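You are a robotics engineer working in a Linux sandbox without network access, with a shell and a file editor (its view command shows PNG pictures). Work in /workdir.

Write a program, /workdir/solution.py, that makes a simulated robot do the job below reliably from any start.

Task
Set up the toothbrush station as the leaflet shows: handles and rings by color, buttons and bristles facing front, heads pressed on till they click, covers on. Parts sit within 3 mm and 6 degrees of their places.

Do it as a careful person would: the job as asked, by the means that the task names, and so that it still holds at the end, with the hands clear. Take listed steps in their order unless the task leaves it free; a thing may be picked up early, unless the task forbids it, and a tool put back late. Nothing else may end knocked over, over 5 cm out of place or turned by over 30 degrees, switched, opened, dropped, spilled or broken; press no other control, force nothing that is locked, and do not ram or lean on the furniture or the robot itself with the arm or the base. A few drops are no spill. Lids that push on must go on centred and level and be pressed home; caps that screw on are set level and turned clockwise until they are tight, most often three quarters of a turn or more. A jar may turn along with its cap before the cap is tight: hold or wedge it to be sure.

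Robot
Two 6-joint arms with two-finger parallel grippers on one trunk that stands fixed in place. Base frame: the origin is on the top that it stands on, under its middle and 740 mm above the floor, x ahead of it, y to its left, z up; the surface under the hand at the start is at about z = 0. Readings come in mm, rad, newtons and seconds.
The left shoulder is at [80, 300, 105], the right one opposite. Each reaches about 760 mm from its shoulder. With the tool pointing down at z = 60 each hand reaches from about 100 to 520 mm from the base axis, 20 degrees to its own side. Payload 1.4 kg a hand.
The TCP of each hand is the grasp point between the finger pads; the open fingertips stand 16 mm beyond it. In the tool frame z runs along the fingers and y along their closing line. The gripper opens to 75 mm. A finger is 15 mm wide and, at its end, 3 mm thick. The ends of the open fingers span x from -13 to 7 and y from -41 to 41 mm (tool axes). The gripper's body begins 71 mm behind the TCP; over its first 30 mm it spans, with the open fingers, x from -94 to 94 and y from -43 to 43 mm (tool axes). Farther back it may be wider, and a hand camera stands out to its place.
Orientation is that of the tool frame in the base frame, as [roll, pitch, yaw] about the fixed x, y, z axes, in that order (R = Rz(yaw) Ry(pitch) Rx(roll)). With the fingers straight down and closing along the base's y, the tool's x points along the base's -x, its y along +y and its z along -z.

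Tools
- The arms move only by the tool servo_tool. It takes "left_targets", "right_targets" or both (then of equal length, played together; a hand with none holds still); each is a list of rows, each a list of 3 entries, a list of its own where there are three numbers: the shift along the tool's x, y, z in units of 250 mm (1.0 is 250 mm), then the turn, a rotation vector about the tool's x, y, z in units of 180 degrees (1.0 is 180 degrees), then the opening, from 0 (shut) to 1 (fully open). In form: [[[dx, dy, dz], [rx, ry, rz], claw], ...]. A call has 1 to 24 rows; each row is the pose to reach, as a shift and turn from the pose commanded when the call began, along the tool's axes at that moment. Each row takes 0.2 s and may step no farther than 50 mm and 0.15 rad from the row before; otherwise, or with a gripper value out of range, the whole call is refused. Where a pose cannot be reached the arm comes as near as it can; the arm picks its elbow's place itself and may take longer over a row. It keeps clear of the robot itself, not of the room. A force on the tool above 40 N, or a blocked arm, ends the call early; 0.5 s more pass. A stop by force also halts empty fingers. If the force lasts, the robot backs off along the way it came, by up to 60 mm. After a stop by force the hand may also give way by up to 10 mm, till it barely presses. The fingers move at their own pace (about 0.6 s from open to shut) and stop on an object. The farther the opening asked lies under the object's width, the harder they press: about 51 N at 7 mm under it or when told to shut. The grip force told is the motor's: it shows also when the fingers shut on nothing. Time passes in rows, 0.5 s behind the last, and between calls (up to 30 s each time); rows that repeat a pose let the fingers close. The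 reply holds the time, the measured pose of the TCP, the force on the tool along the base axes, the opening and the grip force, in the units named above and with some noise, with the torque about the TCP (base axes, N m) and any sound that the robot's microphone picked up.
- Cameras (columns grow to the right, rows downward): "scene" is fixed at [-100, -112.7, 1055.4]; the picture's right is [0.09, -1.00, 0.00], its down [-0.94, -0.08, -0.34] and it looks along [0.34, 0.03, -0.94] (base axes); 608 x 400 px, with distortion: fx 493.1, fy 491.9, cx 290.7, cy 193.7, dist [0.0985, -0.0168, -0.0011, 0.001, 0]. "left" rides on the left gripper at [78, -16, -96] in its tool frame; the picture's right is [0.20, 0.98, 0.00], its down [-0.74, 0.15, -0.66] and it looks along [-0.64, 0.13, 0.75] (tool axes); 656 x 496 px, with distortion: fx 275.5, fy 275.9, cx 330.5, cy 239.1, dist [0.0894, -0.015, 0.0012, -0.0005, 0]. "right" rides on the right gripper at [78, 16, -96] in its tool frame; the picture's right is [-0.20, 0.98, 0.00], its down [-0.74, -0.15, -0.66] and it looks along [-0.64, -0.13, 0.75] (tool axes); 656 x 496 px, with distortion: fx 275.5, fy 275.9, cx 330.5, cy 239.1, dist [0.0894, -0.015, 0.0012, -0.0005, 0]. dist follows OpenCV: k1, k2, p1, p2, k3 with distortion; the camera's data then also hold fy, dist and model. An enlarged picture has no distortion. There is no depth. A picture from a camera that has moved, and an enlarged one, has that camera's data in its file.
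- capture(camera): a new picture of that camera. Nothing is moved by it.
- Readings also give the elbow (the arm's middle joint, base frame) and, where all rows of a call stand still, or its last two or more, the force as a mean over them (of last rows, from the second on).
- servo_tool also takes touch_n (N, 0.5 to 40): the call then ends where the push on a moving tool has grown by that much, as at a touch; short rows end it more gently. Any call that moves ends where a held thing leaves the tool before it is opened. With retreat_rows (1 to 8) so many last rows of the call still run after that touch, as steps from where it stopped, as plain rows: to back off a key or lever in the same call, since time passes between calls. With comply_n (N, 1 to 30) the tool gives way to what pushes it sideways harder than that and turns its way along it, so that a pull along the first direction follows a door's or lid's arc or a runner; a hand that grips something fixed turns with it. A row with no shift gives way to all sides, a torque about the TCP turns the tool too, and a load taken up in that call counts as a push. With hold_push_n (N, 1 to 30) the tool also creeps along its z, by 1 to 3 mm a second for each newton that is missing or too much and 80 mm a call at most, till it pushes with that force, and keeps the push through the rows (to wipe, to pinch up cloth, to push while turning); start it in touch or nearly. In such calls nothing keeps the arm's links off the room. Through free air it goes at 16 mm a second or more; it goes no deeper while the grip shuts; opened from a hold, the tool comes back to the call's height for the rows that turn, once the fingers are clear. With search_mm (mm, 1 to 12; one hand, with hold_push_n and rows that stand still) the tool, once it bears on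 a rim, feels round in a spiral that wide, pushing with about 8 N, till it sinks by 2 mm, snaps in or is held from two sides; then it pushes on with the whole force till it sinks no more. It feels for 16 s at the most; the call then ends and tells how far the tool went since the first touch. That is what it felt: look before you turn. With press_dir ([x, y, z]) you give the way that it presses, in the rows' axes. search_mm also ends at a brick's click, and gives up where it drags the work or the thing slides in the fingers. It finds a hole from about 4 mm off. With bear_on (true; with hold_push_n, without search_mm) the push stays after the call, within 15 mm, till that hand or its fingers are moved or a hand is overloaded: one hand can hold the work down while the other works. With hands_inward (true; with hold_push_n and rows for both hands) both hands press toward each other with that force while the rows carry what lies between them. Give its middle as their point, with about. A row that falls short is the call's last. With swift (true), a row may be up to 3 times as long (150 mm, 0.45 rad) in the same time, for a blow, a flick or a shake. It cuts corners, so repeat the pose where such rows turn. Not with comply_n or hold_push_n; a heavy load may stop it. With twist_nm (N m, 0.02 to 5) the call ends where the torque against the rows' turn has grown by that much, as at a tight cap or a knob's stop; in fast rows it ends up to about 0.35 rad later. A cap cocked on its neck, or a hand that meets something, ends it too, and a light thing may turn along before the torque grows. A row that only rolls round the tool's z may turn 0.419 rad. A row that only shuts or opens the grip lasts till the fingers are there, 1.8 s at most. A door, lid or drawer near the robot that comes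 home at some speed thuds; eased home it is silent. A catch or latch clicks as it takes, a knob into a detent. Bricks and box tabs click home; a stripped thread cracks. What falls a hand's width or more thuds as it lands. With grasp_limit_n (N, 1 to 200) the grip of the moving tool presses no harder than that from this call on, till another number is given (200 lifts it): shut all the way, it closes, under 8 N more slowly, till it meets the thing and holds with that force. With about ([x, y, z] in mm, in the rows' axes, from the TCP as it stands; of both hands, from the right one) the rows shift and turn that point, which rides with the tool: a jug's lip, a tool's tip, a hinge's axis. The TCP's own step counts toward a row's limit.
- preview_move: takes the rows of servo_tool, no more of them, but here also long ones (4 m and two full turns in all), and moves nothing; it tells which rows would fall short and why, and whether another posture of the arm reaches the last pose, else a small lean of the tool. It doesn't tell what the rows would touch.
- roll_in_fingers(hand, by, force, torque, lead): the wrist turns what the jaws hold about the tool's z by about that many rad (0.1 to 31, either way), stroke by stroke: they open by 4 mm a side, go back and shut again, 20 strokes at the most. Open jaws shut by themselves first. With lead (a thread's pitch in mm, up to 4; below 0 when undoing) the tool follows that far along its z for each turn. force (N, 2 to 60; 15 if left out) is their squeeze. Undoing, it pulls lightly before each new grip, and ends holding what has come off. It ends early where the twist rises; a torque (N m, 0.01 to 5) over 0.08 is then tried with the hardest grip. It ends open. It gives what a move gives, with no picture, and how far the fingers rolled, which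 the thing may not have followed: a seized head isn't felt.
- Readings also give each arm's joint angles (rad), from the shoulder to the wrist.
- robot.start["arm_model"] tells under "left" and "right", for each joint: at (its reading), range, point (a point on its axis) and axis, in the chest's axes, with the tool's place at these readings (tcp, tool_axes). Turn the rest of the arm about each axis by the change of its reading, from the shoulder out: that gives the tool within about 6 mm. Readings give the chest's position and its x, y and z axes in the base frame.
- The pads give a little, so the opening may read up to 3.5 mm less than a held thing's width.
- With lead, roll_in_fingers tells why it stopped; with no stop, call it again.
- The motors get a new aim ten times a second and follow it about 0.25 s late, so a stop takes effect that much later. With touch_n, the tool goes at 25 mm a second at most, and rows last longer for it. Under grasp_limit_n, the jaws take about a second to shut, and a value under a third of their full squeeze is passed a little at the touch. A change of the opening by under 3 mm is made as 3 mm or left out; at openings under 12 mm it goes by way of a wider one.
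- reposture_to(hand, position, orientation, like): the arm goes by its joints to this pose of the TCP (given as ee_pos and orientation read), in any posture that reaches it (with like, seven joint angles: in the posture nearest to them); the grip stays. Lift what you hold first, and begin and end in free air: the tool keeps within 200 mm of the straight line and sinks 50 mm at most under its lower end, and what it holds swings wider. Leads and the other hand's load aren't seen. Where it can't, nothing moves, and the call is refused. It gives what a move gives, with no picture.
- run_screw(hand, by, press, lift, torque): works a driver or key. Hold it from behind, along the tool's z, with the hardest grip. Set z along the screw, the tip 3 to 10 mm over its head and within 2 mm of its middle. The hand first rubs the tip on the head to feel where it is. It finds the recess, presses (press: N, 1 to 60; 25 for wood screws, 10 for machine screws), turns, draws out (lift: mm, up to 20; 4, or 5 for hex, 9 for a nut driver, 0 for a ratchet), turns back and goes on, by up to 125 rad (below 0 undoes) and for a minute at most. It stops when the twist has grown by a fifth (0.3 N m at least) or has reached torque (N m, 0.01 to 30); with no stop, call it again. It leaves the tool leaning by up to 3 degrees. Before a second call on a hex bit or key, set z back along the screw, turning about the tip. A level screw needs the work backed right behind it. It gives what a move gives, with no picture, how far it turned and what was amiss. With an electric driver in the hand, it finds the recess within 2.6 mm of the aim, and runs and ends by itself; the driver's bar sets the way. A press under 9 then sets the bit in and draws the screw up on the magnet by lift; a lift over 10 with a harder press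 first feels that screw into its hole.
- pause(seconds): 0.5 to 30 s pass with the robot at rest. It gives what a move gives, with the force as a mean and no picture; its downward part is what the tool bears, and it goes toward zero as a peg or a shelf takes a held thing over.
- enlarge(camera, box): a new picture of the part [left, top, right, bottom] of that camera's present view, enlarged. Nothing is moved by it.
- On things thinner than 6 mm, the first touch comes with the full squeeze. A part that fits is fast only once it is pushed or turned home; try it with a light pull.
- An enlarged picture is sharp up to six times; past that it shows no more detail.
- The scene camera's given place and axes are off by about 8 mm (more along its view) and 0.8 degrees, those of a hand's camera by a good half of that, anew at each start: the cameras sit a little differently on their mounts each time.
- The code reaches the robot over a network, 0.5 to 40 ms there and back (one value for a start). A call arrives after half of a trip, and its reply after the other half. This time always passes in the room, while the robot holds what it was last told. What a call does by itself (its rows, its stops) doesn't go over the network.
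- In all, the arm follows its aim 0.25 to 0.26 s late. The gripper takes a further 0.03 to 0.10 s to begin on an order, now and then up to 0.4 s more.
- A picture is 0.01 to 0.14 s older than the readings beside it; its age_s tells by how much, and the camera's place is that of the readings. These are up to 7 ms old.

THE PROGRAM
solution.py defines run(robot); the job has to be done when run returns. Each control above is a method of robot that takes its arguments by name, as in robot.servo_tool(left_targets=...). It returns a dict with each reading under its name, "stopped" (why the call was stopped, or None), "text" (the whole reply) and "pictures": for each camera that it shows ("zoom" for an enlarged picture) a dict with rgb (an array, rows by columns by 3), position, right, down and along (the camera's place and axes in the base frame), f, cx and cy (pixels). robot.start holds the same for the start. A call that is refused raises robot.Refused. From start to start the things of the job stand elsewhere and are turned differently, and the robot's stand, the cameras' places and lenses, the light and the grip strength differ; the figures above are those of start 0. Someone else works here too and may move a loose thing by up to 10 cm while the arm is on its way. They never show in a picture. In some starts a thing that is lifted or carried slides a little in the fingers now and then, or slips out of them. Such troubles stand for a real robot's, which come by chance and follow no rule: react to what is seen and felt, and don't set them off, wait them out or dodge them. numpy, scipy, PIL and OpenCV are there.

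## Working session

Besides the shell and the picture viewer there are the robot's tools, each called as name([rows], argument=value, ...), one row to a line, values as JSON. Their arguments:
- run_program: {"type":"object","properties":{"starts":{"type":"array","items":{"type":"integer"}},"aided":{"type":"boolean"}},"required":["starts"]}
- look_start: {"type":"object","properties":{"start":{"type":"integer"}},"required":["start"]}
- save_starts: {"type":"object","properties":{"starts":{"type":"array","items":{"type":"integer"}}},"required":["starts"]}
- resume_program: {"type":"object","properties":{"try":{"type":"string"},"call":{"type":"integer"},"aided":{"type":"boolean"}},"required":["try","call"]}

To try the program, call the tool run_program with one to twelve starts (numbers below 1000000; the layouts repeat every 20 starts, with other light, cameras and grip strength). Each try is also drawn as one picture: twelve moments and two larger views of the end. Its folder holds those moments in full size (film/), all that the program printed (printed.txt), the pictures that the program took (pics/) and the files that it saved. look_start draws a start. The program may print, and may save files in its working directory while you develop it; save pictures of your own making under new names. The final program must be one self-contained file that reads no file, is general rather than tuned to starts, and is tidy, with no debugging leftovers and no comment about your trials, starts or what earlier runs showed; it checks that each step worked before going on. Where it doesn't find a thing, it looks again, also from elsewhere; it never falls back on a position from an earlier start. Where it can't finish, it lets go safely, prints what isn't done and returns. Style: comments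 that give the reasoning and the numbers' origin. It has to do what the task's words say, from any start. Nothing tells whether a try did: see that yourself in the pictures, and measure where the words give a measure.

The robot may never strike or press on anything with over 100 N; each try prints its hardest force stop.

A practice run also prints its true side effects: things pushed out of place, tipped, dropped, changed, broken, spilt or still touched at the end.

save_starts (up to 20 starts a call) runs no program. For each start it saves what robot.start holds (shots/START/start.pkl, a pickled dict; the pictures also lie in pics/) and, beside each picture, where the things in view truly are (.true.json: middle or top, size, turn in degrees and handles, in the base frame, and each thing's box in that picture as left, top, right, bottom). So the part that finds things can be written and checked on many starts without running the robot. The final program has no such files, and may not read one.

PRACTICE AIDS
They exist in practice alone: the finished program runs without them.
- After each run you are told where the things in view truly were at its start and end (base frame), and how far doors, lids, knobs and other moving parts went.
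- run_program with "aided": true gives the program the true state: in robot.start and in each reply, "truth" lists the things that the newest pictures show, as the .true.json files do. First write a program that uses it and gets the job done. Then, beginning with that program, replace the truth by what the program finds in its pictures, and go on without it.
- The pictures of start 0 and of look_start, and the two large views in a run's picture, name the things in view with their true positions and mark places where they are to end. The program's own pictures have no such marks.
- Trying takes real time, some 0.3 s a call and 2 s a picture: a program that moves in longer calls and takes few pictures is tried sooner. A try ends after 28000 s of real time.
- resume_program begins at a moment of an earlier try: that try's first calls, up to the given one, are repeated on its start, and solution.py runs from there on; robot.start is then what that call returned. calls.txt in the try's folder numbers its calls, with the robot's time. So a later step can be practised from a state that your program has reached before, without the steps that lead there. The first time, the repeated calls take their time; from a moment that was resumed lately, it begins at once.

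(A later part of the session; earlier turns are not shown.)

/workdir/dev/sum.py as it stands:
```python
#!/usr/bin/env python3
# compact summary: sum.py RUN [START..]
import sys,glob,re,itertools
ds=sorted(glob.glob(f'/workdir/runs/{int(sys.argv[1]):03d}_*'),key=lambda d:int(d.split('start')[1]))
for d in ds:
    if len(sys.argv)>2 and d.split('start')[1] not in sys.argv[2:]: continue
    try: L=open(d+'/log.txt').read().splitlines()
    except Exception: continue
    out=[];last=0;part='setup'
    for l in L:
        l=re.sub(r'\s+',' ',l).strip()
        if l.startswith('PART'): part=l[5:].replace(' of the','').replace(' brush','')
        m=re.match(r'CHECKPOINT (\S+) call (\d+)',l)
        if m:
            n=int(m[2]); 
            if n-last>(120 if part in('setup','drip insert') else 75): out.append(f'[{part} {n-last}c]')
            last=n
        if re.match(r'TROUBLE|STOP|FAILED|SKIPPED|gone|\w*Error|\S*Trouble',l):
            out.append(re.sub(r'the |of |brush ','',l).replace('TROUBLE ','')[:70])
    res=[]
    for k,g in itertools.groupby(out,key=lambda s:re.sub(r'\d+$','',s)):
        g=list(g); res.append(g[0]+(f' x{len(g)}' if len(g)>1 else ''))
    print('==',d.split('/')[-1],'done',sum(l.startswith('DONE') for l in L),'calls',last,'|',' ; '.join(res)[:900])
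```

run_program(starts=[46,93,88,91,82,85,74,55,76,58,59,70], aided=true)

```text
start 46: the program ran to its end; ended at 1459 s after 1158 calls; force stops 0; side effects: none; picture: runs/037_start46/film.png
truly, at the start (base frame, mm): toothbrush station middle [277.0, -86.0, 18.0], turned -78.0 degrees; drip insert middle [236.0, -399.0, 12.0], turned -93.0 degrees; rinsing tumbler middle [330.0, -469.0, 40.0], turned -93.0 degrees; travel toothpaste middle [336.0, -333.0, 47.0], turned -93.0 degrees; floss pot middle [333.0, -399.0, 21.0], turned -93.0 degrees; blue brush handle middle [403.0, 210.0, 74.0], turned -90.0 degrees; blue name ring middle [282.0, 270.0, 9.0], turned -90.0 degrees; bristle cover middle [225.0, 330.0, 19.0], turned -90.0 degrees; pink brush handle middle [403.0, 330.0, 74.0], turned -90.0 degrees; pink name ring middle [282.0, 150.0, 9.0], turned -90.0 degrees; bristle cover middle [225.0, 270.0, 19.0], turned -90.0 degrees; green brush handle middle [403.0, 150.0, 74.0], turned -90.0 degrees; green name ring middle [270.0, 340.0, 9.0], turned 147.0 degrees; bristle cover middle [211.0, 195.0, 19.0], turned -116.0 degrees; orange brush handle middle [403.0, 270.0, 74.0], turned -90.0 degrees; orange name ring middle [282.0, 210.0, 9.0], turned -90.0 degrees
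truly, at the end (base frame, mm): toothbrush station middle [217.0, 34.0, 18.0], turned 178.0 degrees; drip insert middle [218.0, 64.0, 20.0], turned 178.0 degrees; rinsing tumbler middle [274.0, 62.0, 52.0], turned -54.0 degrees; travel toothpaste middle [212.0, 64.0, 59.0], turned 176.0 degrees; floss pot middle [159.0, 67.0, 33.0], turned -48.0 degrees; blue brush handle middle [312.0, -7.0, 82.0], turned 176.0 degrees; blue name ring middle [313.0, -7.0, 129.0], turned 160.0 degrees; bristle cover middle [249.0, -1.0, 188.0], turned 178.0 degrees; pink brush handle middle [247.0, -4.0, 82.0], turned 177.0 degrees; pink name ring middle [247.0, -4.0, 129.0], turned -135.0 degrees; bristle cover middle [120.0, 3.0, 188.0], turned 177.0 degrees; green brush handle middle [184.0, -2.0, 82.0], turned 177.0 degrees; green name ring middle [184.0, -2.0, 129.0], turned -31.0 degrees; bristle cover middle [184.0, 1.0, 188.0], turned 178.0 degrees; orange brush handle middle [119.0, 0.0, 82.0], turned 177.0 degrees; orange name ring middle [119.0, 1.0, 129.0], turned -160.0 degrees
The station is set up.

start 93: the program ran to its end; ended at 1616 s after 1306 calls; force stops 0; side effects: none; picture: runs/037_start93/film.png
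truly, at the start (base frame, mm): toothbrush station middle [198.0, -27.0, 18.0], turned -76.0 degrees; drip insert middle [183.0, -363.0, 12.0], turned -83.0 degrees; rinsing tumbler middle [287.0, -417.0, 40.0], turned -83.0 degrees; travel toothpaste middle [270.0, -282.0, 47.0], turned -83.0 degrees; floss pot middle [278.0, -347.0, 21.0], turned -83.0 degrees; blue brush handle middle [353.0, 260.0, 74.0], turned -90.0 degrees; blue name ring middle [232.0, 320.0, 9.0], turned -90.0 degrees; bristle cover middle [175.0, 380.0, 19.0], turned -90.0 degrees; pink brush handle middle [353.0, 380.0, 74.0], turned -90.0 degrees; pink name ring middle [232.0, 200.0, 9.0], turned -90.0 degrees; bristle cover middle [175.0, 320.0, 19.0], turned -90.0 degrees; green brush handle middle [353.0, 200.0, 74.0], turned -90.0 degrees; green name ring middle [223.0, 371.0, 9.0], turned -138.0 degrees; bristle cover middle [175.0, 260.0, 19.0], turned -90.0 degrees; orange brush handle middle [353.0, 320.0, 74.0], turned -90.0 degrees; orange name ring middle [232.0, 260.0, 9.0], turned -90.0 degrees
truly, at the end (base frame, mm): toothbrush station middle [193.0, 86.0, 18.0], turned -177.0 degrees; drip insert middle [191.0, 116.0, 20.0], turned -177.0 degrees; rinsing tumbler middle [247.0, 120.0, 52.0], turned -51.0 degrees; travel toothpaste middle [185.0, 116.0, 59.0], turned 3.0 degrees; floss pot middle [132.0, 113.0, 33.0], turned 26.0 degrees; blue brush handle middle [291.0, 54.0, 82.0], turned -178.0 degrees; blue name ring middle [291.0, 55.0, 129.0], turned 156.0 degrees; bristle cover middle [163.0, 51.0, 188.0], turned 2.0 degrees; pink brush handle middle [227.0, 50.0, 82.0], turned -176.0 degrees; pink name ring middle [226.0, 51.0, 129.0], turned -106.0 degrees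; bristle cover middle [98.0, 47.0, 188.0], turned -178.0 degrees; green brush handle middle [163.0, 47.0, 82.0], turned -178.0 degrees; green name ring middle [163.0, 47.0, 129.0], turned 56.0 degrees; bristle cover middle [292.0, 57.0, 188.0], turned -177.0 degrees; orange brush handle middle [99.0, 43.0, 82.0], turned -177.0 degrees; orange name ring middle [99.0, 43.0, 129.0], turned -121.0 degrees
The station is set up.

start 88: the program ran to its end; ended at 1464 s after 1207 calls; force stops 0; side effects: none; picture: runs/037_start88/film.png
truly, at the start (base frame, mm): toothbrush station middle [293.0, -147.0, 18.0], turned -76.0 degrees; drip insert middle [239.0, -423.0, 12.0], turned -94.0 degrees; rinsing tumbler middle [332.0, -495.0, 40.0], turned -94.0 degrees; travel toothpaste middle [340.0, -359.0, 47.0], turned -94.0 degrees; floss pot middle [336.0, -425.0, 21.0], turned -94.0 degrees; blue brush handle middle [403.0, 160.0, 74.0], turned -90.0 degrees; blue name ring middle [282.0, 220.0, 9.0], turned -90.0 degrees; bristle cover middle [225.0, 280.0, 19.0], turned -90.0 degrees; pink brush handle middle [403.0, 280.0, 74.0], turned -90.0 degrees; pink name ring middle [282.0, 100.0, 9.0], turned -90.0 degrees; bristle cover middle [225.0, 220.0, 19.0], turned -90.0 degrees; green brush handle middle [403.0, 100.0, 74.0], turned -90.0 degrees; green name ring middle [274.0, 298.0, 9.0], turned -157.0 degrees; bristle cover middle [225.0, 160.0, 19.0], turned -90.0 degrees; orange brush handle middle [403.0, 220.0, 74.0], turned -90.0 degrees; orange name ring middle [269.0, 174.0, 9.0], turned -172.0 degrees
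truly, at the end (base frame, mm): toothbrush station middle [205.0, -12.0, 18.0], turned 179.0 degrees; drip insert middle [206.0, 18.0, 20.0], turned 179.0 degrees; rinsing tumbler middle [262.0, 16.0, 52.0], turned -63.0 degrees; travel toothpaste middle [200.0, 18.0, 59.0], turned -3.0 degrees; floss pot middle [147.0, 20.0, 33.0], turned -71.0 degrees; blue brush handle middle [301.0, -51.0, 82.0], turned 179.0 degrees; blue name ring middle [301.0, -51.0, 129.0], turned 157.0 degrees; bristle cover middle [108.0, -43.0, 188.0], turned -2.0 degrees; pink brush handle middle [236.0, -50.0, 82.0], turned 179.0 degrees; pink name ring middle [236.0, -49.0, 129.0], turned -145.0 degrees; bristle cover middle [173.0, -45.0, 188.0], turned 178.0 degrees; green brush handle middle [172.0, -49.0, 82.0], turned 177.0 degrees; green name ring middle [172.0, -49.0, 129.0], turned 29.0 degrees; bristle cover middle [299.0, -48.0, 188.0], turned 179.0 degrees; orange brush handle middle [108.0, -48.0, 82.0], turned 179.0 degrees; orange name ring middle [108.0, -48.0, 129.0], turned 171.0 degrees
The station is set up.

start 91: the program ran to its end; ended at 1717 s after 1447 calls; force stops 0; side effects: none; picture: runs/037_start91/film.png
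truly, at the start (base frame, mm): toothbrush station middle [213.0, -154.0, 18.0], turned -90.0 degrees; drip insert middle [189.0, -454.0, 12.0], turned -87.0 degrees; rinsing tumbler middle [265.0, -531.0, 40.0], turned 21.0 degrees; travel toothpaste middle [281.0, -378.0, 47.0], turned -87.0 degrees; floss pot middle [285.0, -444.0, 21.0], turned -87.0 degrees; blue brush handle middle [353.0, 160.0, 74.0], turned -90.0 degrees; blue name ring middle [231.0, 236.0, 9.0], turned -3.0 degrees; bristle cover middle [175.0, 280.0, 19.0], turned -90.0 degrees; pink brush handle middle [353.0, 280.0, 74.0], turned -90.0 degrees; pink name ring middle [232.0, 100.0, 9.0], turned -90.0 degrees; bristle cover middle [175.0, 220.0, 19.0], turned -90.0 degrees; green brush handle middle [353.0, 100.0, 74.0], turned -90.0 degrees; green name ring middle [234.0, 294.0, 9.0], turned -134.0 degrees; bristle cover middle [175.0, 160.0, 19.0], turned -90.0 degrees; orange brush handle middle [353.0, 220.0, 74.0], turned -90.0 degrees; orange name ring middle [220.0, 172.0, 9.0], turned 105.0 degrees
truly, at the end (base frame, mm): toothbrush station middle [217.0, -17.0, 18.0], turned -176.0 degrees; drip insert middle [214.0, 13.0, 20.0], turned -176.0 degrees; rinsing tumbler middle [268.0, 17.0, 52.0], turned 99.0 degrees; travel toothpaste middle [208.0, 13.0, 59.0], turned -177.0 degrees; floss pot middle [155.0, 9.0, 33.0], turned 28.0 degrees; blue brush handle middle [315.0, -48.0, 82.0], turned -173.0 degrees; blue name ring middle [314.0, -48.0, 129.0], turned -61.0 degrees; bristle cover middle [124.0, -59.0, 188.0], turned -177.0 degrees; pink brush handle middle [252.0, -53.0, 82.0], turned -176.0 degrees; pink name ring middle [252.0, -53.0, 129.0], turned -122.0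 degrees; bristle cover middle [188.0, -54.0, 188.0], turned -177.0 degrees; green brush handle middle [188.0, -57.0, 82.0], turned -176.0 degrees; green name ring middle [188.0, -57.0, 129.0], turned 55.0 degrees; bristle cover middle [316.0, -44.0, 188.0], turned -178.0 degrees; orange brush handle middle [124.0, -61.0, 82.0], turned -176.0 degrees; orange name ring middle [124.0, -62.0, 129.0], turned 98.0 degrees
The station is set up.

start 82: the program ran to its end; ended at 938 s after 653 calls; force stops 0; side effects: none; picture: runs/037_start82/film.png
truly, at the start (base frame, mm): toothbrush station middle [303.0, -217.0, 18.0], turned -91.0 degrees; drip insert middle [236.0, -555.0, 12.0], turned -82.0 degrees; rinsing tumbler middle [341.0, -608.0, 40.0], turned -82.0 degrees; travel toothpaste middle [323.0, -473.0, 47.0], turned -82.0 degrees; floss pot middle [332.0, -538.0, 21.0], turned -82.0 degrees; blue brush handle middle [401.0, 65.0, 74.0], turned -88.0 degrees; blue name ring middle [279.0, 122.0, 9.0], turned -88.0 degrees; bristle cover middle [220.0, 180.0, 19.0], turned -88.0 degrees; pink brush handle middle [398.0, 185.0, 74.0], turned -88.0 degrees; pink name ring middle [282.0, 2.0, 9.0], turned -88.0 degrees; bristle cover middle [206.0, 128.0, 19.0], turned 37.0 degrees; green brush handle middle [403.0, 5.0, 74.0], turned -88.0 degrees; green name ring middle [266.0, 164.0, 9.0], turned 104.0 degrees; bristle cover middle [223.0, 80.0, 19.0], turned -124.0 degrees; orange brush handle middle [400.0, 125.0, 74.0], turned -88.0 degrees; orange name ring middle [280.0, 62.0, 9.0], turned -88.0 degrees
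truly, at the end (base frame, mm): toothbrush station middle [213.0, -115.0, 18.0], turned 179.0 degrees; drip insert middle [236.0, -555.0, 12.0], turned -82.0 degrees; rinsing tumbler middle [341.0, -608.0, 40.0], turned -82.0 degrees; travel toothpaste middle [323.0, -473.0, 47.0], turned -82.0 degrees; floss pot middle [332.0, -538.0, 21.0], turned -82.0 degrees; blue brush handle middle [309.0, -155.0, 82.0], turned 178.0 degrees; blue name ring middle [309.0, -155.0, 129.0], turned -112.0 degrees; bristle cover middle [220.0, 181.0, 19.0], turned -88.0 degrees; pink brush handle middle [244.0, -153.0, 82.0], turned 178.0 degrees; pink name ring middle [245.0, -153.0, 129.0], turned -133.0 degrees; bristle cover middle [205.0, 128.0, 19.0], turned 37.0 degrees; green brush handle middle [180.0, -152.0, 82.0], turned 179.0 degrees; green name ring middle [181.0, -152.0, 129.0], turned 16.0 degrees; bristle cover middle [223.0, 80.0, 19.0], turned -124.0 degrees; orange brush handle middle [117.0, -150.0, 82.0], turned 179.0 degrees; orange name ring middle [117.0, -150.0, 129.0], turned -132.0 degrees
Stopped: the blue ring can't be found.
Not done: blue ring, head of the blue brush, head of the pink brush, head of the green brush, head of the orange brush, cover of the blue brush, cover of the pink brush, cover of the green brush, cover of the orange brush, drip insert, tumbler, toothpaste, floss.

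start 85: the program ran to its end; ended at 98 s after 47 calls; force stops 0; side effects: none; picture: runs/037_start85/film.png
truly, at the start (base frame, mm): toothbrush station middle [306.0, -85.0, 18.0], turned 103.0 degrees; drip insert middle [239.0, -412.0, 12.0], turned -105.0 degrees; rinsing tumbler middle [294.0, -491.0, 40.0], turned 62.0 degrees; travel toothpaste middle [351.0, -370.0, 47.0], turned -105.0 degrees; floss pot middle [334.0, -434.0, 21.0], turned -105.0 degrees; blue brush handle middle [403.0, 210.0, 74.0], turned -90.0 degrees; blue name ring middle [282.0, 270.0, 9.0], turned -90.0 degrees; bristle cover middle [225.0, 330.0, 19.0], turned -90.0 degrees; pink brush handle middle [403.0, 330.0, 74.0], turned -90.0 degrees; pink name ring middle [290.0, 159.0, 9.0], turned -128.0 degrees; bristle cover middle [225.0, 270.0, 19.0], turned -90.0 degrees; green brush handle middle [403.0, 150.0, 74.0], turned -90.0 degrees; green name ring middle [282.0, 330.0, 9.0], turned -90.0 degrees; bristle cover middle [225.0, 210.0, 19.0], turned -90.0 degrees; orange brush handle middle [403.0, 270.0, 74.0], turned -90.0 degrees; orange name ring middle [282.0, 210.0, 9.0], turned -90.0 degrees
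truly, at the end (base frame, mm): toothbrush station middle [247.0, -50.0, 18.0], turned 166.0 degrees; drip insert middle [239.0, -412.0, 12.0], turned -105.0 degrees; rinsing tumbler middle [294.0, -491.0, 40.0], turned 62.0 degrees; travel toothpaste middle [351.0, -370.0, 47.0], turned -105.0 degrees; floss pot middle [334.0, -434.0, 21.0], turned -105.0 degrees; blue brush handle middle [403.0, 210.0, 74.0], turned -90.0 degrees; blue name ring middle [282.0, 270.0, 9.0], turned -90.0 degrees; bristle cover middle [225.0, 330.0, 19.0], turned -90.0 degrees; pink brush handle middle [403.0, 330.0, 74.0], turned -90.0 degrees; pink name ring middle [290.0, 159.0, 9.0], turned -128.0 degrees; bristle cover middle [225.0, 270.0, 19.0], turned -90.0 degrees; green brush handle middle [403.0, 150.0, 74.0], turned -90.0 degrees; green name ring middle [282.0, 330.0, 9.0], turned -90.0 degrees; bristle cover middle [225.0, 210.0, 19.0], turned -90.0 degrees; orange brush handle middle [403.0, 270.0, 74.0], turned -90.0 degrees; orange name ring middle [282.0, 210.0, 9.0], turned -90.0 degrees
Stopped: the right arm can't reach [240. -71.  37.].
Not done: blue handle, pink handle, green handle, orange handle, blue ring, pink ring, green ring, orange ring, head of the blue brush, head of the pink brush, head of the green brush, head of the orange brush, cover of the blue brush, cover of the pink brush, cover of the green brush, cover of the orange brush, drip insert, tumbler, toothpaste, floss.

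start 74: the program ran to its end; ended at 2042 s after 1872 calls; force stops 0; side effects: none; picture: runs/037_start74/film.png
truly, at the start (base frame, mm): toothbrush station middle [312.0, -68.0, 18.0], turned 9.0 degrees; drip insert middle [239.0, -430.0, 12.0], turned -89.0 degrees; rinsing tumbler middle [337.0, -494.0, 40.0], turned -89.0 degrees; travel toothpaste middle [334.0, -358.0, 47.0], turned -89.0 degrees; floss pot middle [336.0, -424.0, 21.0], turned -89.0 degrees; blue brush handle middle [403.0, 160.0, 74.0], turned -90.0 degrees; blue name ring middle [282.0, 220.0, 9.0], turned -90.0 degrees; bristle cover middle [225.0, 280.0, 19.0], turned -90.0 degrees; pink brush handle middle [403.0, 280.0, 74.0], turned -90.0 degrees; pink name ring middle [282.0, 100.0, 9.0], turned -90.0 degrees; bristle cover middle [225.0, 220.0, 19.0], turned -90.0 degrees; green brush handle middle [403.0, 100.0, 74.0], turned -90.0 degrees; green name ring middle [282.0, 280.0, 9.0], turned -90.0 degrees; bristle cover middle [225.0, 160.0, 19.0], turned -90.0 degrees; orange brush handle middle [403.0, 220.0, 74.0], turned -90.0 degrees; orange name ring middle [270.0, 180.0, 9.0], turned -62.0 degrees
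truly, at the end (base frame, mm): toothbrush station middle [222.0, -24.0, 18.0], turned -177.0 degrees; drip insert middle [221.0, 4.0, 20.0], turned -177.0 degrees; rinsing tumbler middle [275.0, 7.0, 52.0], turned -38.0 degrees; travel toothpaste middle [214.0, 5.0, 59.0], turned -177.0 degrees; floss pot middle [161.0, 2.0, 33.0], turned -39.0 degrees; blue brush handle middle [320.0, -57.0, 82.0], turned -172.0 degrees; blue name ring middle [320.0, -57.0, 129.0], turned -127.0 degrees; bristle cover middle [127.0, -62.0, 188.0], turned -179.0 degrees; pink brush handle middle [256.0, -60.0, 82.0], turned -178.0 degrees; pink name ring middle [255.0, -60.0, 129.0], turned -127.0 degrees; bristle cover middle [192.0, -59.0, 188.0], turned -178.0 degrees; green brush handle middle [192.0, -63.0, 82.0], turned -179.0 degrees; bristle cover middle [318.0, -53.0, 188.0], turned -178.0 degrees; orange brush handle middle [128.0, -66.0, 82.0], turned -176.0 degrees; orange name ring middle [127.0, -66.0, 129.0], turned -76.0 degrees; bristle cover middle [255.0, -56.0, 188.0], turned -177.0 degrees
The station is set up.

start 55: the program ran to its end; ended at 1514 s after 1257 calls; force stops 1, the hardest at 40 N; side effects: none; picture: runs/037_start55/film.png
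truly, at the start (base frame, mm): toothbrush station middle [259.0, -123.0, 18.0], turned -71.0 degrees; drip insert middle [235.0, -485.0, 12.0], turned -72.0 degrees; rinsing tumbler middle [334.0, -517.0, 40.0], turned 25.0 degrees; travel toothpaste middle [306.0, -388.0, 47.0], turned -72.0 degrees; floss pot middle [326.0, -450.0, 21.0], turned -72.0 degrees; blue brush handle middle [403.0, 160.0, 74.0], turned -90.0 degrees; blue name ring middle [282.0, 220.0, 9.0], turned -90.0 degrees; bristle cover middle [221.0, 260.0, 19.0], turned -1.0 degrees; pink brush handle middle [403.0, 280.0, 74.0], turned -90.0 degrees; bristle cover middle [225.0, 220.0, 19.0], turned -90.0 degrees; green brush handle middle [403.0, 100.0, 74.0], turned -90.0 degrees; green name ring middle [282.0, 280.0, 9.0], turned -90.0 degrees; bristle cover middle [234.0, 165.0, 19.0], turned 44.0 degrees; orange brush handle middle [403.0, 220.0, 74.0], turned -90.0 degrees; orange name ring middle [282.0, 160.0, 9.0], turned -90.0 degrees; bristle cover middle [225.0, 100.0, 19.0], turned -90.0 degrees
truly, at the end (base frame, mm): toothbrush station middle [210.0, -20.0, 18.0], turned 179.0 degrees; drip insert middle [210.0, 10.0, 20.0], turned 179.0 degrees; rinsing tumbler middle [264.0, 9.0, 52.0], turned 61.0 degrees; travel toothpaste middle [203.0, 11.0, 59.0], turned -2.0 degrees; floss pot middle [149.0, 11.0, 33.0], turned -33.0 degrees; blue brush handle middle [305.0, -59.0, 82.0], turned 179.0 degrees; blue name ring middle [305.0, -58.0, 129.0], turned 159.0 degrees; bristle cover middle [114.0, -53.0, 188.0], turned 178.0 degrees; pink brush handle middle [241.0, -58.0, 82.0], turned -180.0 degrees; pink name ring middle [242.0, -59.0, 129.0], turned -132.0 degrees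; bristle cover middle [240.0, -55.0, 188.0], turned 180.0 degrees; green brush handle middle [177.0, -58.0, 82.0], turned 179.0 degrees; green name ring middle [177.0, -58.0, 129.0], turned -166.0 degrees; bristle cover middle [176.0, -55.0, 188.0], turned -1.0 degrees; orange brush handle middle [113.0, -57.0, 82.0], turned 179.0 degrees; orange name ring middle [112.0, -58.0, 129.0], turned 163.0 degrees
The station is set up.

start 76: the program ran to its end; ended at 1396 s after 1161 calls; force stops 0; side effects: none; picture: runs/037_start76/film.png
truly, at the start (base frame, mm): toothbrush station middle [284.0, -131.0, 18.0], turned -104.0 degrees; drip insert middle [240.0, -430.0, 12.0], turned -90.0 degrees; rinsing tumbler middle [337.0, -496.0, 40.0], turned -90.0 degrees; travel toothpaste middle [337.0, -360.0, 47.0], turned -90.0 degrees; floss pot middle [337.0, -426.0, 21.0], turned -90.0 degrees; blue brush handle middle [403.0, 160.0, 74.0], turned -90.0 degrees; blue name ring middle [282.0, 220.0, 9.0], turned -90.0 degrees; bristle cover middle [225.0, 280.0, 19.0], turned -90.0 degrees; pink brush handle middle [403.0, 280.0, 74.0], turned -90.0 degrees; pink name ring middle [282.0, 100.0, 9.0], turned -90.0 degrees; bristle cover middle [225.0, 220.0, 19.0], turned -90.0 degrees; green brush handle middle [403.0, 100.0, 74.0], turned -90.0 degrees; green name ring middle [269.0, 260.0, 9.0], turned 145.0 degrees; bristle cover middle [225.0, 160.0, 19.0], turned -90.0 degrees; orange brush handle middle [403.0, 220.0, 74.0], turned -90.0 degrees; orange name ring middle [277.0, 142.0, 9.0], turned -99.0 degrees
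truly, at the end (base frame, mm): toothbrush station middle [219.0, -18.0, 18.0], turned 179.0 degrees; drip insert middle [220.0, 12.0, 20.0], turned 179.0 degrees; rinsing tumbler middle [275.0, 11.0, 52.0], turned -49.0 degrees; travel toothpaste middle [214.0, 13.0, 59.0], turned 176.0 degrees; floss pot middle [160.0, 14.0, 33.0], turned -69.0 degrees; blue brush handle middle [314.0, -58.0, 82.0], turned 177.0 degrees; blue name ring middle [314.0, -57.0, 129.0], turned -142.0 degrees; bristle cover middle [123.0, -52.0, 188.0], turned 177.0 degrees; pink brush handle middle [250.0, -57.0, 82.0], turned 179.0 degrees; pink name ring middle [250.0, -57.0, 129.0], turned -155.0 degrees; bristle cover middle [185.0, -51.0, 188.0], turned 179.0 degrees; green brush handle middle [186.0, -55.0, 82.0], turned -180.0 degrees; green name ring middle [185.0, -56.0, 129.0], turned 58.0 degrees; bristle cover middle [314.0, -54.0, 188.0], turned 178.0 degrees; orange brush handle middle [122.0, -54.0, 82.0], turned 179.0 degrees; orange name ring middle [122.0, -54.0, 129.0], turned -133.0 degrees
The station is set up.

start 58: the program ran to its end; ended at 1443 s after 1198 calls; force stops 0; side effects: none; picture: runs/037_start58/film.png
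truly, at the start (base frame, mm): toothbrush station middle [307.0, -129.0, 18.0], turned -107.0 degrees; drip insert middle [233.0, -434.0, 12.0], turned -93.0 degrees; rinsing tumbler middle [327.0, -505.0, 40.0], turned -93.0 degrees; travel toothpaste middle [334.0, -369.0, 47.0], turned -93.0 degrees; floss pot middle [330.0, -435.0, 21.0], turned -93.0 degrees; blue brush handle middle [403.0, 169.0, 74.0], turned -90.0 degrees; blue name ring middle [282.0, 229.0, 9.0], turned -90.0 degrees; bristle cover middle [225.0, 289.0, 19.0], turned -90.0 degrees; pink brush handle middle [403.0, 289.0, 74.0], turned -90.0 degrees; pink name ring middle [282.0, 109.0, 9.0], turned -90.0 degrees; bristle cover middle [225.0, 229.0, 19.0], turned -90.0 degrees; green brush handle middle [403.0, 109.0, 74.0], turned -90.0 degrees; green name ring middle [282.0, 289.0, 9.0], turned -90.0 degrees; bristle cover middle [225.0, 169.0, 19.0], turned -90.0 degrees; orange brush handle middle [403.0, 229.0, 74.0], turned -90.0 degrees; orange name ring middle [271.0, 167.0, 9.0], turned 174.0 degrees
truly, at the end (base frame, mm): toothbrush station middle [219.0, -9.0, 18.0], turned 178.0 degrees; drip insert middle [221.0, 20.0, 20.0], turned 178.0 degrees; rinsing tumbler middle [275.0, 18.0, 52.0], turned -59.0 degrees; travel toothpaste middle [214.0, 21.0, 59.0], turned -2.0 degrees; floss pot middle [161.0, 23.0, 33.0], turned -68.0 degrees; blue brush handle middle [313.0, -51.0, 82.0], turned 179.0 degrees; blue name ring middle [313.0, -50.0, 129.0], turned 156.0 degrees; bristle cover middle [121.0, -40.0, 188.0], turned 177.0 degrees; pink brush handle middle [250.0, -48.0, 82.0], turned 178.0 degrees; pink name ring middle [251.0, -48.0, 129.0], turned -139.0 degrees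; bristle cover middle [186.0, -43.0, 188.0], turned 179.0 degrees; green brush handle middle [185.0, -46.0, 82.0], turned 178.0 degrees; green name ring middle [185.0, -47.0, 129.0], turned 166.0 degrees; bristle cover middle [314.0, -48.0, 188.0], turned 178.0 degrees; orange brush handle middle [122.0, -44.0, 82.0], turned 177.0 degrees; orange name ring middle [122.0, -45.0, 129.0], turned 173.0 degrees
The station is set up.

start 59: the program ran to its end; ended at 1490 s after 1241 calls; force stops 0; side effects: none; picture: runs/037_start59/film.png
truly, at the start (base frame, mm): toothbrush station middle [276.0, -127.0, 18.0], turned -69.0 degrees; drip insert middle [233.0, -433.0, 12.0], turned -82.0 degrees; rinsing tumbler middle [338.0, -485.0, 40.0], turned -82.0 degrees; travel toothpaste middle [320.0, -350.0, 47.0], turned -82.0 degrees; floss pot middle [329.0, -416.0, 21.0], turned -82.0 degrees; blue brush handle middle [403.0, 160.0, 74.0], turned -90.0 degrees; blue name ring middle [282.0, 220.0, 9.0], turned -90.0 degrees; bristle cover middle [225.0, 280.0, 19.0], turned -90.0 degrees; pink brush handle middle [403.0, 280.0, 74.0], turned -90.0 degrees; pink name ring middle [282.0, 100.0, 9.0], turned -90.0 degrees; bristle cover middle [236.0, 230.0, 19.0], turned -1.0 degrees; green brush handle middle [403.0, 100.0, 74.0], turned -90.0 degrees; green name ring middle [282.0, 280.0, 9.0], turned -90.0 degrees; bristle cover middle [220.0, 146.0, 19.0], turned 139.0 degrees; orange brush handle middle [403.0, 220.0, 74.0], turned -90.0 degrees; orange name ring middle [263.0, 143.0, 9.0], turned -34.0 degrees
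truly, at the end (base frame, mm): toothbrush station middle [222.0, -26.0, 18.0], turned -179.0 degrees; drip insert middle [222.0, 4.0, 20.0], turned -179.0 degrees; rinsing tumbler middle [276.0, 6.0, 52.0], turned -52.0 degrees; travel toothpaste middle [216.0, 5.0, 59.0], turned 2.0 degrees; floss pot middle [163.0, 3.0, 33.0], turned -38.0 degrees; blue brush handle middle [318.0, -61.0, 82.0], turned -180.0 degrees; blue name ring middle [319.0, -61.0, 129.0], turned 170.0 degrees; bristle cover middle [192.0, -61.0, 188.0], turned -178.0 degrees; pink brush handle middle [254.0, -63.0, 82.0], turned -178.0 degrees; pink name ring middle [254.0, -63.0, 129.0], turned -139.0 degrees; bristle cover middle [127.0, -62.0, 188.0], turned 1.0 degrees; green brush handle middle [191.0, -65.0, 82.0], turned -179.0 degrees; green name ring middle [191.0, -65.0, 129.0], turned 158.0 degrees; bristle cover middle [255.0, -59.0, 188.0], turned -178.0 degrees; orange brush handle middle [127.0, -66.0, 82.0], turned -178.0 degrees; orange name ring middle [126.0, -66.0, 129.0], turned -83.0 degrees
The station is set up.

start 70: the program ran to its end; ended at 1749 s after 1521 calls; force stops 0; side effects: none; picture: runs/037_start70/film.png
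truly, at the start (base frame, mm): toothbrush station middle [275.0, -107.0, 18.0], turned 153.0 degrees; drip insert middle [245.0, -436.0, 12.0], turned 97.0 degrees; rinsing tumbler middle [334.0, -502.0, 40.0], turned -89.0 degrees; travel toothpaste middle [331.0, -366.0, 47.0], turned -89.0 degrees; floss pot middle [332.0, -432.0, 21.0], turned -89.0 degrees; blue brush handle middle [401.0, 169.0, 74.0], turned -90.0 degrees; blue name ring middle [280.0, 228.0, 9.0], turned -90.0 degrees; bristle cover middle [223.0, 288.0, 19.0], turned -90.0 degrees; pink brush handle middle [401.0, 289.0, 74.0], turned -90.0 degrees; pink name ring middle [271.0, 118.0, 9.0], turned -81.0 degrees; bristle cover middle [223.0, 228.0, 19.0], turned -90.0 degrees; green brush handle middle [401.0, 109.0, 74.0], turned -90.0 degrees; green name ring middle [280.0, 288.0, 9.0], turned -90.0 degrees; bristle cover middle [223.0, 168.0, 19.0], turned -90.0 degrees; orange brush handle middle [401.0, 229.0, 74.0], turned -90.0 degrees; orange name ring middle [280.0, 168.0, 9.0], turned -90.0 degrees
truly, at the end (base frame, mm): toothbrush station middle [211.0, -19.0, 18.0], turned -176.0 degrees; drip insert middle [210.0, 9.0, 20.0], turned -176.0 degrees; rinsing tumbler middle [265.0, 13.0, 52.0], turned -34.0 degrees; travel toothpaste middle [204.0, 8.0, 59.0], turned 6.0 degrees; floss pot middle [150.0, 5.0, 33.0], turned -74.0 degrees; blue brush handle middle [309.0, -51.0, 82.0], turned -177.0 degrees; blue name ring middle [310.0, -51.0, 129.0], turned 158.0 degrees; bristle cover middle [117.0, -61.0, 188.0], turned -178.0 degrees; pink brush handle middle [246.0, -55.0, 82.0], turned -177.0 degrees; pink name ring middle [246.0, -55.0, 129.0], turned -137.0 degrees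; bristle cover middle [181.0, -55.0, 188.0], turned -177.0 degrees; green brush handle middle [182.0, -59.0, 82.0], turned -176.0 degrees; green name ring middle [182.0, -60.0, 129.0], turned 167.0 degrees; bristle cover middle [308.0, -47.0, 188.0], turned -176.0 degrees; orange brush handle middle [119.0, -63.0, 82.0], turned -176.0 degrees; orange name ring middle [119.0, -63.0, 129.0], turned -139.0 degrees
The station is set up.
```

```bash
cd /workdir; ls; python3 dev/sum.py 37 2>&1 | head -150
```

```text
bak
dev
pics
runs
shots
solution.py
src
start0
v
== 037_start46 done 20 calls 1157 | drip insert isn't where it was 854
== 037_start55 done 20 calls 1256 | STOP call 510 left stopped in row 4 (left hand): force on tool passed  ; [cover blue 89c] ; [floss 120c]
== 037_start58 done 20 calls 1197 | drip insert slipped out fingers 855 ; drip insert isn't where it was 865 ; [tumbler 82c] ; [toothpaste 81c]
== 037_start59 done 20 calls 1240 | [setup 129c] ; gone ['head orange brush'] 299 x2 ; drip insert slipped out fingers 926 ; [tumbler 85c] ; [floss 85c]
== 037_start70 done 20 calls 1520 | [drip insert 186c] ; tumbler isn't where it was 1095 ; tumbler doesn't go onto its place 1215 x2 ; [tumbler 263c] ; [toothpaste 83c]
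== 037_start74 done 20 calls 1871 | [setup 163c] ; gone ['head pink brush'] 322 ; [blue ring 90c] ; gone ['head blue brush'] 412 ; gone ['head orange brush'] 461 ; [green ring 80c] ; gone ['head orange brush'] 540 ; gone ['head pink brush'] 605 ; head blue doesn't sit right 732 ; [head blue 162c] ; gone ['head green brush'] 769 ; [cover blue 89c] ; drip insert doesn't go onto its place 1558 ; [drip insert 404c] ; [tumbler 99c]
== 037_start76 done 20 calls 1160 | pink handle can't be reached from this side 133 ; [green ring 88c] ; tumbler isn't where it was 925 ; [tumbler 87c]
== 037_start82 done 7 calls 652 | orange handle can't be reached from this side 213 ; gone ['head green brush'] 256 ; left arm can't reach [ 301. -150. 157.] 323 ; blue ring isn't where it was 339 ; blue ring can't be found 357 x2 ; FAILED blue ring blue ring can't be found ; [blue ring 120c] ; gone ['head blue brush'] 377 ; blue ring can't be found 536 x4 ; FAILED blue ring blue ring can't be found ; blue ring can't be found 603 x4 ; FAILED blue ring blue ring can't be found
== 037_start85 done 0 calls 0 | 
== 037_start88 done 20 calls 1206 | pink handle can't be reached from this side 150 ; green ring can't be gripped where it stands 339 x2 ; [cover blue 160c] ; cover orange can't be reached from this side 862
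== 037_start91 done 20 calls 1446 | gone ['head blue brush', 'head orange brush'] 280 ; blue ring isn't where it was 288 ; gone ['head orange brush'] 298 ; [blue ring 109c] ; gone ['head green brush'] 436 ; [orange ring 102c] ; head blue doesn't sit right 653 ; [head blue 99c] ; gone ['head orange brush'] 688 ; cover orange can't be reached from this side 994 ; [drip insert 169c]
== 037_start93 done 20 calls 1305 | gone ['head orange brush'] 337 ; [green ring 78c] ; gone ['head green brush'] 458 ; cover green can't be reached from this side 829 ; cover orange can't be reached from this side 898 ; [cover orange 80c] ; drip insert can't be reached from this side 981 ; drip insert slipped out fingers 1016
```

```bash
cd /workdir; cat src/h_station.py; cat src/j_job.py
```

```text
# ----------------------------------------------------------------------------------------------
# Step 1: the station
# ----------------------------------------------------------------------------------------------
def survey_handles(bench):
    """Finds the handles, and from their row the tray."""
    arm = bench.left
    for handle in bench.handles:
        handle.pose, handle.lost = None, True
    views = ((370, 190), -10), ((370, 110), -20), ((360, 280), 0), ((370, 190), -45), ((370, 190), 25)
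    for lenient, (point, azimuth) in itertools.product((False, True), views):
        bench.lenient, missing = lenient, [handle for handle in bench.handles if handle.pose is None]
        if missing and bench.view(arm, np.array([*point, 50.0]), 190, azimuth, 28):
            scan(bench, arm, missing, np.array([380.0, 190, 0]), 220)
    feet = [handle.pose[:3, 3] for handle in bench.handles if handle.pose is not None]
    if len(feet) < 4:
        raise Trouble("the handles can't be found")
    feet = np.array(sorted(feet, key=lambda foot: -foot[1]))
    row = feet[3] - feet[0]
    tray = bench.tray.pose = upright(feet.mean(0) * [1, 1, 0], np.degrees(np.arctan2(row[1], row[0])))
    # Bins and cloths stand some way past the tray's left rim.
    bench.zones["bins"] = Thing([Piece(slab((300, 400), (0, 150), at=(-335, -60)))], tray)
    bench.zones["brushes"] = Thing([Piece(slab((220, 28), (0, 146))), Piece(slab((200, 16), (0, 71), at=(0, -64))),
                                    Piece(slab((250, 130), (0, 35), at=(0, -150)))], tray)


def survey(bench, arm, parts, zone_name, views):
    """Finds parts, so that the hands can keep clear of them, and drops the zone that stood in for them.

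    Each view is a point, the hand's distance from it, and its turn from the shoulder's azimuth."""
    bench.lenient = False
    for point, distance, turn in views:
        missing = [part for part in parts if part.pose is None]
        if missing and bench.view(arm, point, distance, bench.radial(arm, point) + turn, 15):
            scan(bench, arm, missing, bench.home_of(missing[0]), 210)
    bench.lenient = True
    for part in parts:
        if part.pose is None:
            with contextlib.suppress(Lost):  # it may show once others are out of the way
                search(bench, part)
    del bench.zones[zone_name]


def station_goal(bench):
    """Where the station is best worked on: its front along the tray's right rim."""
    rim = carry(bench.tray.pose, [[125, 37, 0], [125, -213, 0]])[:, 1].min()
    # 15 mm from the rim, and as near as keeps it 30 mm from the trunk's foot, which is 50 mm in radius.
    beside = np.clip(15 - rim, 0, 50)
    return upright([135 + np.sqrt(80 ** 2 - beside ** 2), rim - 85.0, 0], 180)


def pull_along(arm, path):
    """Takes the hand through a level path against the friction of what it drags."""
    lag, twist = np.zeros(3), 0.0
    # The soft wrist trails by up to 15 mm and 8 degrees: each stretch makes up for the last one's lag.
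    for goals in [path[i:i + 4] for i in range(1, len(path), 4)] + [path[-1:]] * 3:
        pull = 3 * unit((goals[-1][:3, 3] - arm.tool[:3, 3]) * [1, 1, 0])
        if arm.move(*[pose(T[:3, 3] + lag, rot(twist * UP) @ T[:3, :3]) for T in goals], step=20, force=pull):
            return
        log('  drag',goals[-1][:3,3]-arm.tool[:3,3],np.degrees(rotvec(goals[-1][:3,:3]@arm.tool[:3,:3].T)),arm.force,round(arm.opening,1))
        lag = np.clip(lag + 0.7 * (goals[-1][:3, 3] - arm.tool[:3, 3]) * [1, 1, 0], -20, 20)
        twist = np.clip(twist + 0.7 * rotvec(goals[-1][:3, :3] @ arm.tool[:3, :3].T)[2], -0.2, 0.2)


def drag_station(bench, waypoints):
    """Grips the station's bar with the right hand and slides it toward the last waypoint, as far as
    the wrist can roll."""
    arm, station = bench.right, bench.station
    path = [station.pose]
    for waypoint in waypoints:
        distance, angle = gap(path[-1], waypoint)
        path += [blend(path[-1], waypoint, share)
                 for share in np.linspace(0, 1, int(max(distance / 12, angle / 0.09)) + 2)[1:]]
    # The tips go 15 mm down the bar's sides, which keeps them 4 mm over the fence.
    grips = [hand_pose(ROW_MIDDLE + UP, azimuth, 0) for azimuth in (0, 180)]
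    space = bench.space(arm, [station, bench.zones.get("station")])

    def steps(grip):
        for i, where in enumerate(path):
            q, mark = space.comfortable(where @ grip)
            if mark < 0.3 or space.clearance(q, 60 if i else 75) < 5:
                return i
        return len(path)

    grip = max(grips, key=steps)
    path = path[:steps(grip)]
    if len(path) < 2:
        raise Trouble("the station's bar can't be gripped")
    bench.travel(arm, shifted(station.pose @ grip, 55 * UP), 75)
    seen = Thing(STATION, station.pose)
    picture = arm.look()
    fit([(picture, seen)], [Freedom(seen, (5, 5, 3), (1, 1, 2), carry(seen.pose, ROW_MIDDLE))], (6, 4, 2, 1))
    if picture.support(seen)[0] < 0.5:
        return
    goal = upright(seen.pose[:3, 3], yaw_of(seen.pose)) @ grip
    arm.settle(shifted(goal, 25 * UP), within=2)
    # A grip that is wider than the bar has caught the fence after all.
    for rise in (0, 4):
        arm.grip(75)
        arm.move(shifted(goal, rise * UP), step=8)
        arm.grip(0)
        if arm.opening < 60:
            break
    log('gripped',arm.opening, seen.pose[:3,3],station.pose[:3,3],len(path))
    bench.last_drag = len(bench.sightings)
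    try:
        if abs(arm.opening - 56) < 5:
            pull_along(arm, [shifted(where @ grip, (arm.tool[2, 3] - (path[0] @ grip)[2, 3]) * UP) for where in path])
            station.pose = upright((arm.tool @ inverse(grip))[:3, 3] * [1, 1, 0], yaw_of(arm.tool @ inverse(grip)))
    finally:
        arm.relax()
        arm.grip(75)
        arm.move(shifted(arm.tool, 55 * UP), step=15)


def place_station(bench):
    """Slides the station on the table until it faces the brush tray."""
    goal = station_goal(bench)
    # Turning, it sweeps a circle of 152 mm: that fits between the trays, the trunk and the leaflet.
    hub = np.array([240.0, goal[1, 3] - 77.0, 0])
    for attempt in range(8):
        now = bench.station.pose
        distance, angle = gap(now, goal)
        log('station',now[:3,3],yaw_of(now),'goal',goal[:3,3])
        # The soft arm can't make the last small corrections, and the work doesn't depend on them.
        if distance < 6 + 2 * attempt and angle < np.radians(3 + attempt / 2):
            return
        turning = [upright(hub, yaw_of(now)), upright(hub, 180)] if angle > np.radians(12) else []
        drag_station(bench, turning + [goal])
        bench.locate_station(bench.right)
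    raise Trouble("the station can't be turned toward the tray")


def fetch_station_back(bench):
    """Slides the station back if it has been moved while it is still empty. Loaded, it is worked on where it is."""
    if not any(part.seated for part in bench.parts) and gap(bench.station.pose, station_goal(bench))[0] > 30:
        bench.park(bench.left)
        place_station(bench)
        bench.park(bench.right)


def set_up(bench):
    left, right = bench.arms
    if not bench.wake(right, [(260, -110), (260, -40), (260, -200), (200, -110), (320, -110)]):
        raise Trouble("the station can't be found")
    bench.calibrate(right, [(130, -45, 20), (130, 45, 20), (150, 0, 42), (90, 0, 8)])
    bench.park(right)
    bench.wake(left, [carry(bench.station.pose, ROW_MIDDLE)[:2] + [0, shift] for shift in (0, 60, 120)])
    bench.calibrate(left, [(170, -30, 35), (150, 25, 30)])
    for arm in (right, left, right):
        if not bench.tied:
            bench.park(bench.other(arm))
            bench.locate_station(arm)
    bench.park(right)
    survey_handles(bench)
    bench.park(left)
    place_station(bench)
    survey(bench, right, bench.sundries, "sundries",
           [(SUNDRIES_GROUND + [*shift, 30], 165, turn) for shift, turn in
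            (((15, 20), 0), ((15, -80), 0), ((-60, 70), -35), ((40, -20), 35), ((-50, -90), 25), ((0, 110), -35))])
    del bench.zones["station"]
    bench.calibrate(left, [(130, -20, 20), (140, -45, 38), (120, 25, 25), (70, -10, 30)])
    fetch_station_back(bench)
    survey_handles(bench)  # again, now that the arm is known better
    survey(bench, left, bench.rings + bench.covers + bench.heads, "brushes",
           [(carry(bench.tray.pose, [*place, 20]), 140, turn) for place, turn in
            (((0, -115), 15), ((0, -30), 15), ((-50, -170), -30), ((50, -170), 40), ((-70, -90), 20), ((70, -90), 0))])


# ----------------------------------------------------------------------------------------------
# The job
# ----------------------------------------------------------------------------------------------
def put_aside(bench, arm):
    """Leaves whatever an arm holds on its place if it is that far, else on a free one."""
    part = arm.load
    if part is None:
        return
    if engaged(part):
        return let_go(arm, part.spare)
    grip, space = Grip(0, inverse(arm.hold), arm.opening), bench.space(arm, [part])
    for where in free_places(bench, arm, part, arm is bench.right):
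        there = best_turn(space, part, where, grip, 45, bench.radial(arm, where[:3, 3]))
        if there:
            return set_down(bench, arm, there.note)
    raise Trouble("there is no free place for the %s" % part.name)


def fit_part(bench, part):
    """Gets a part onto its place, whatever has to be done over again. Returns why it failed, or None."""
    why = None
    for attempt in range(4):
        bench.lenient = attempt >= 2
        try:
            for arm in bench.arms:
                put_aside(bench, arm)
            if attempt:
                bench.park(bench.right)
            if part.lost:
                search(bench, part)
            (regrip if engaged(part) else fetch)(bench, part)
            seat(bench, part)
            check(bench, part)
            return None
        except Trouble as trouble:
            part.lost, why = part.lost or isinstance(trouble, Lost), str(trouble)
            log('  TROUBLE',why,getattr(bench.left.robot,'n',0))
    return why


def do_step(bench, parts):
    """Does one step of the leaflet. A part that fails gets another turn after the others, which may
    have been in its way."""
    for _ in range(3):
        reasons = [fit_part(bench, part) for part in parts if not part.seated]
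    if any(reasons):
        raise Trouble("; ".join(filter(None, reasons)))


def inspect(bench):
    """Looks over the finished station from its front, and marks what has since left its place."""
    arm, front = bench.left, yaw_of(bench.station.pose) + 90
    bench.park(bench.right)
    # The toothpaste's turn shows only from aslant.
    for parts, height, aslant, tilt in ((bench.covers, 170, 0, 40), (bench.sundries, 45, 30, 25)):
        middle = np.mean([part.place[:3, 3] for part in parts], axis=0) * [1, 1, 0] + height * UP
        if bench.view(arm, middle, 110, front + aslant, tilt):
            look_round(bench, arm, middle)
            for part in parts:
                part.lost = not shows_on_place(bench, part)
                # From one side only, the measurement itself is up to 2 mm off.
                part.seated = not part.lost and max(offset(part)) < 4.5 and abs(askew(bench, part)) < 5
                log('  inspect',part.name,np.round(offset(part),1),round(askew(bench,part),1),part.seated)


def clear_away(bench):
    """Leaves both hands empty and well away from the station."""
    for arm in bench.arms:
        try:
            put_aside(bench, arm)
            bench.park(arm)
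        except (Trouble, arm.robot.Refused) as trouble:
            print("Couldn't clear the %s hand: %s." % (arm.side, trouble))


def run(robot):
    bench = Bench(robot)
    try:
        set_up(bench)
        for _ in range(2):
            for parts in bench.steps:
                do_step(bench, parts)
            inspect(bench)
            if all(part.seated for part in bench.parts):
                break
    except (Trouble, robot.Refused) as trouble:
        print("Stopped: %s." % trouble)
    clear_away(bench)
    undone = [part.name for part in bench.parts if not part.seated]
    print("Not done: %s." % ", ".join(undone) if undone else "The station is set up.")
```

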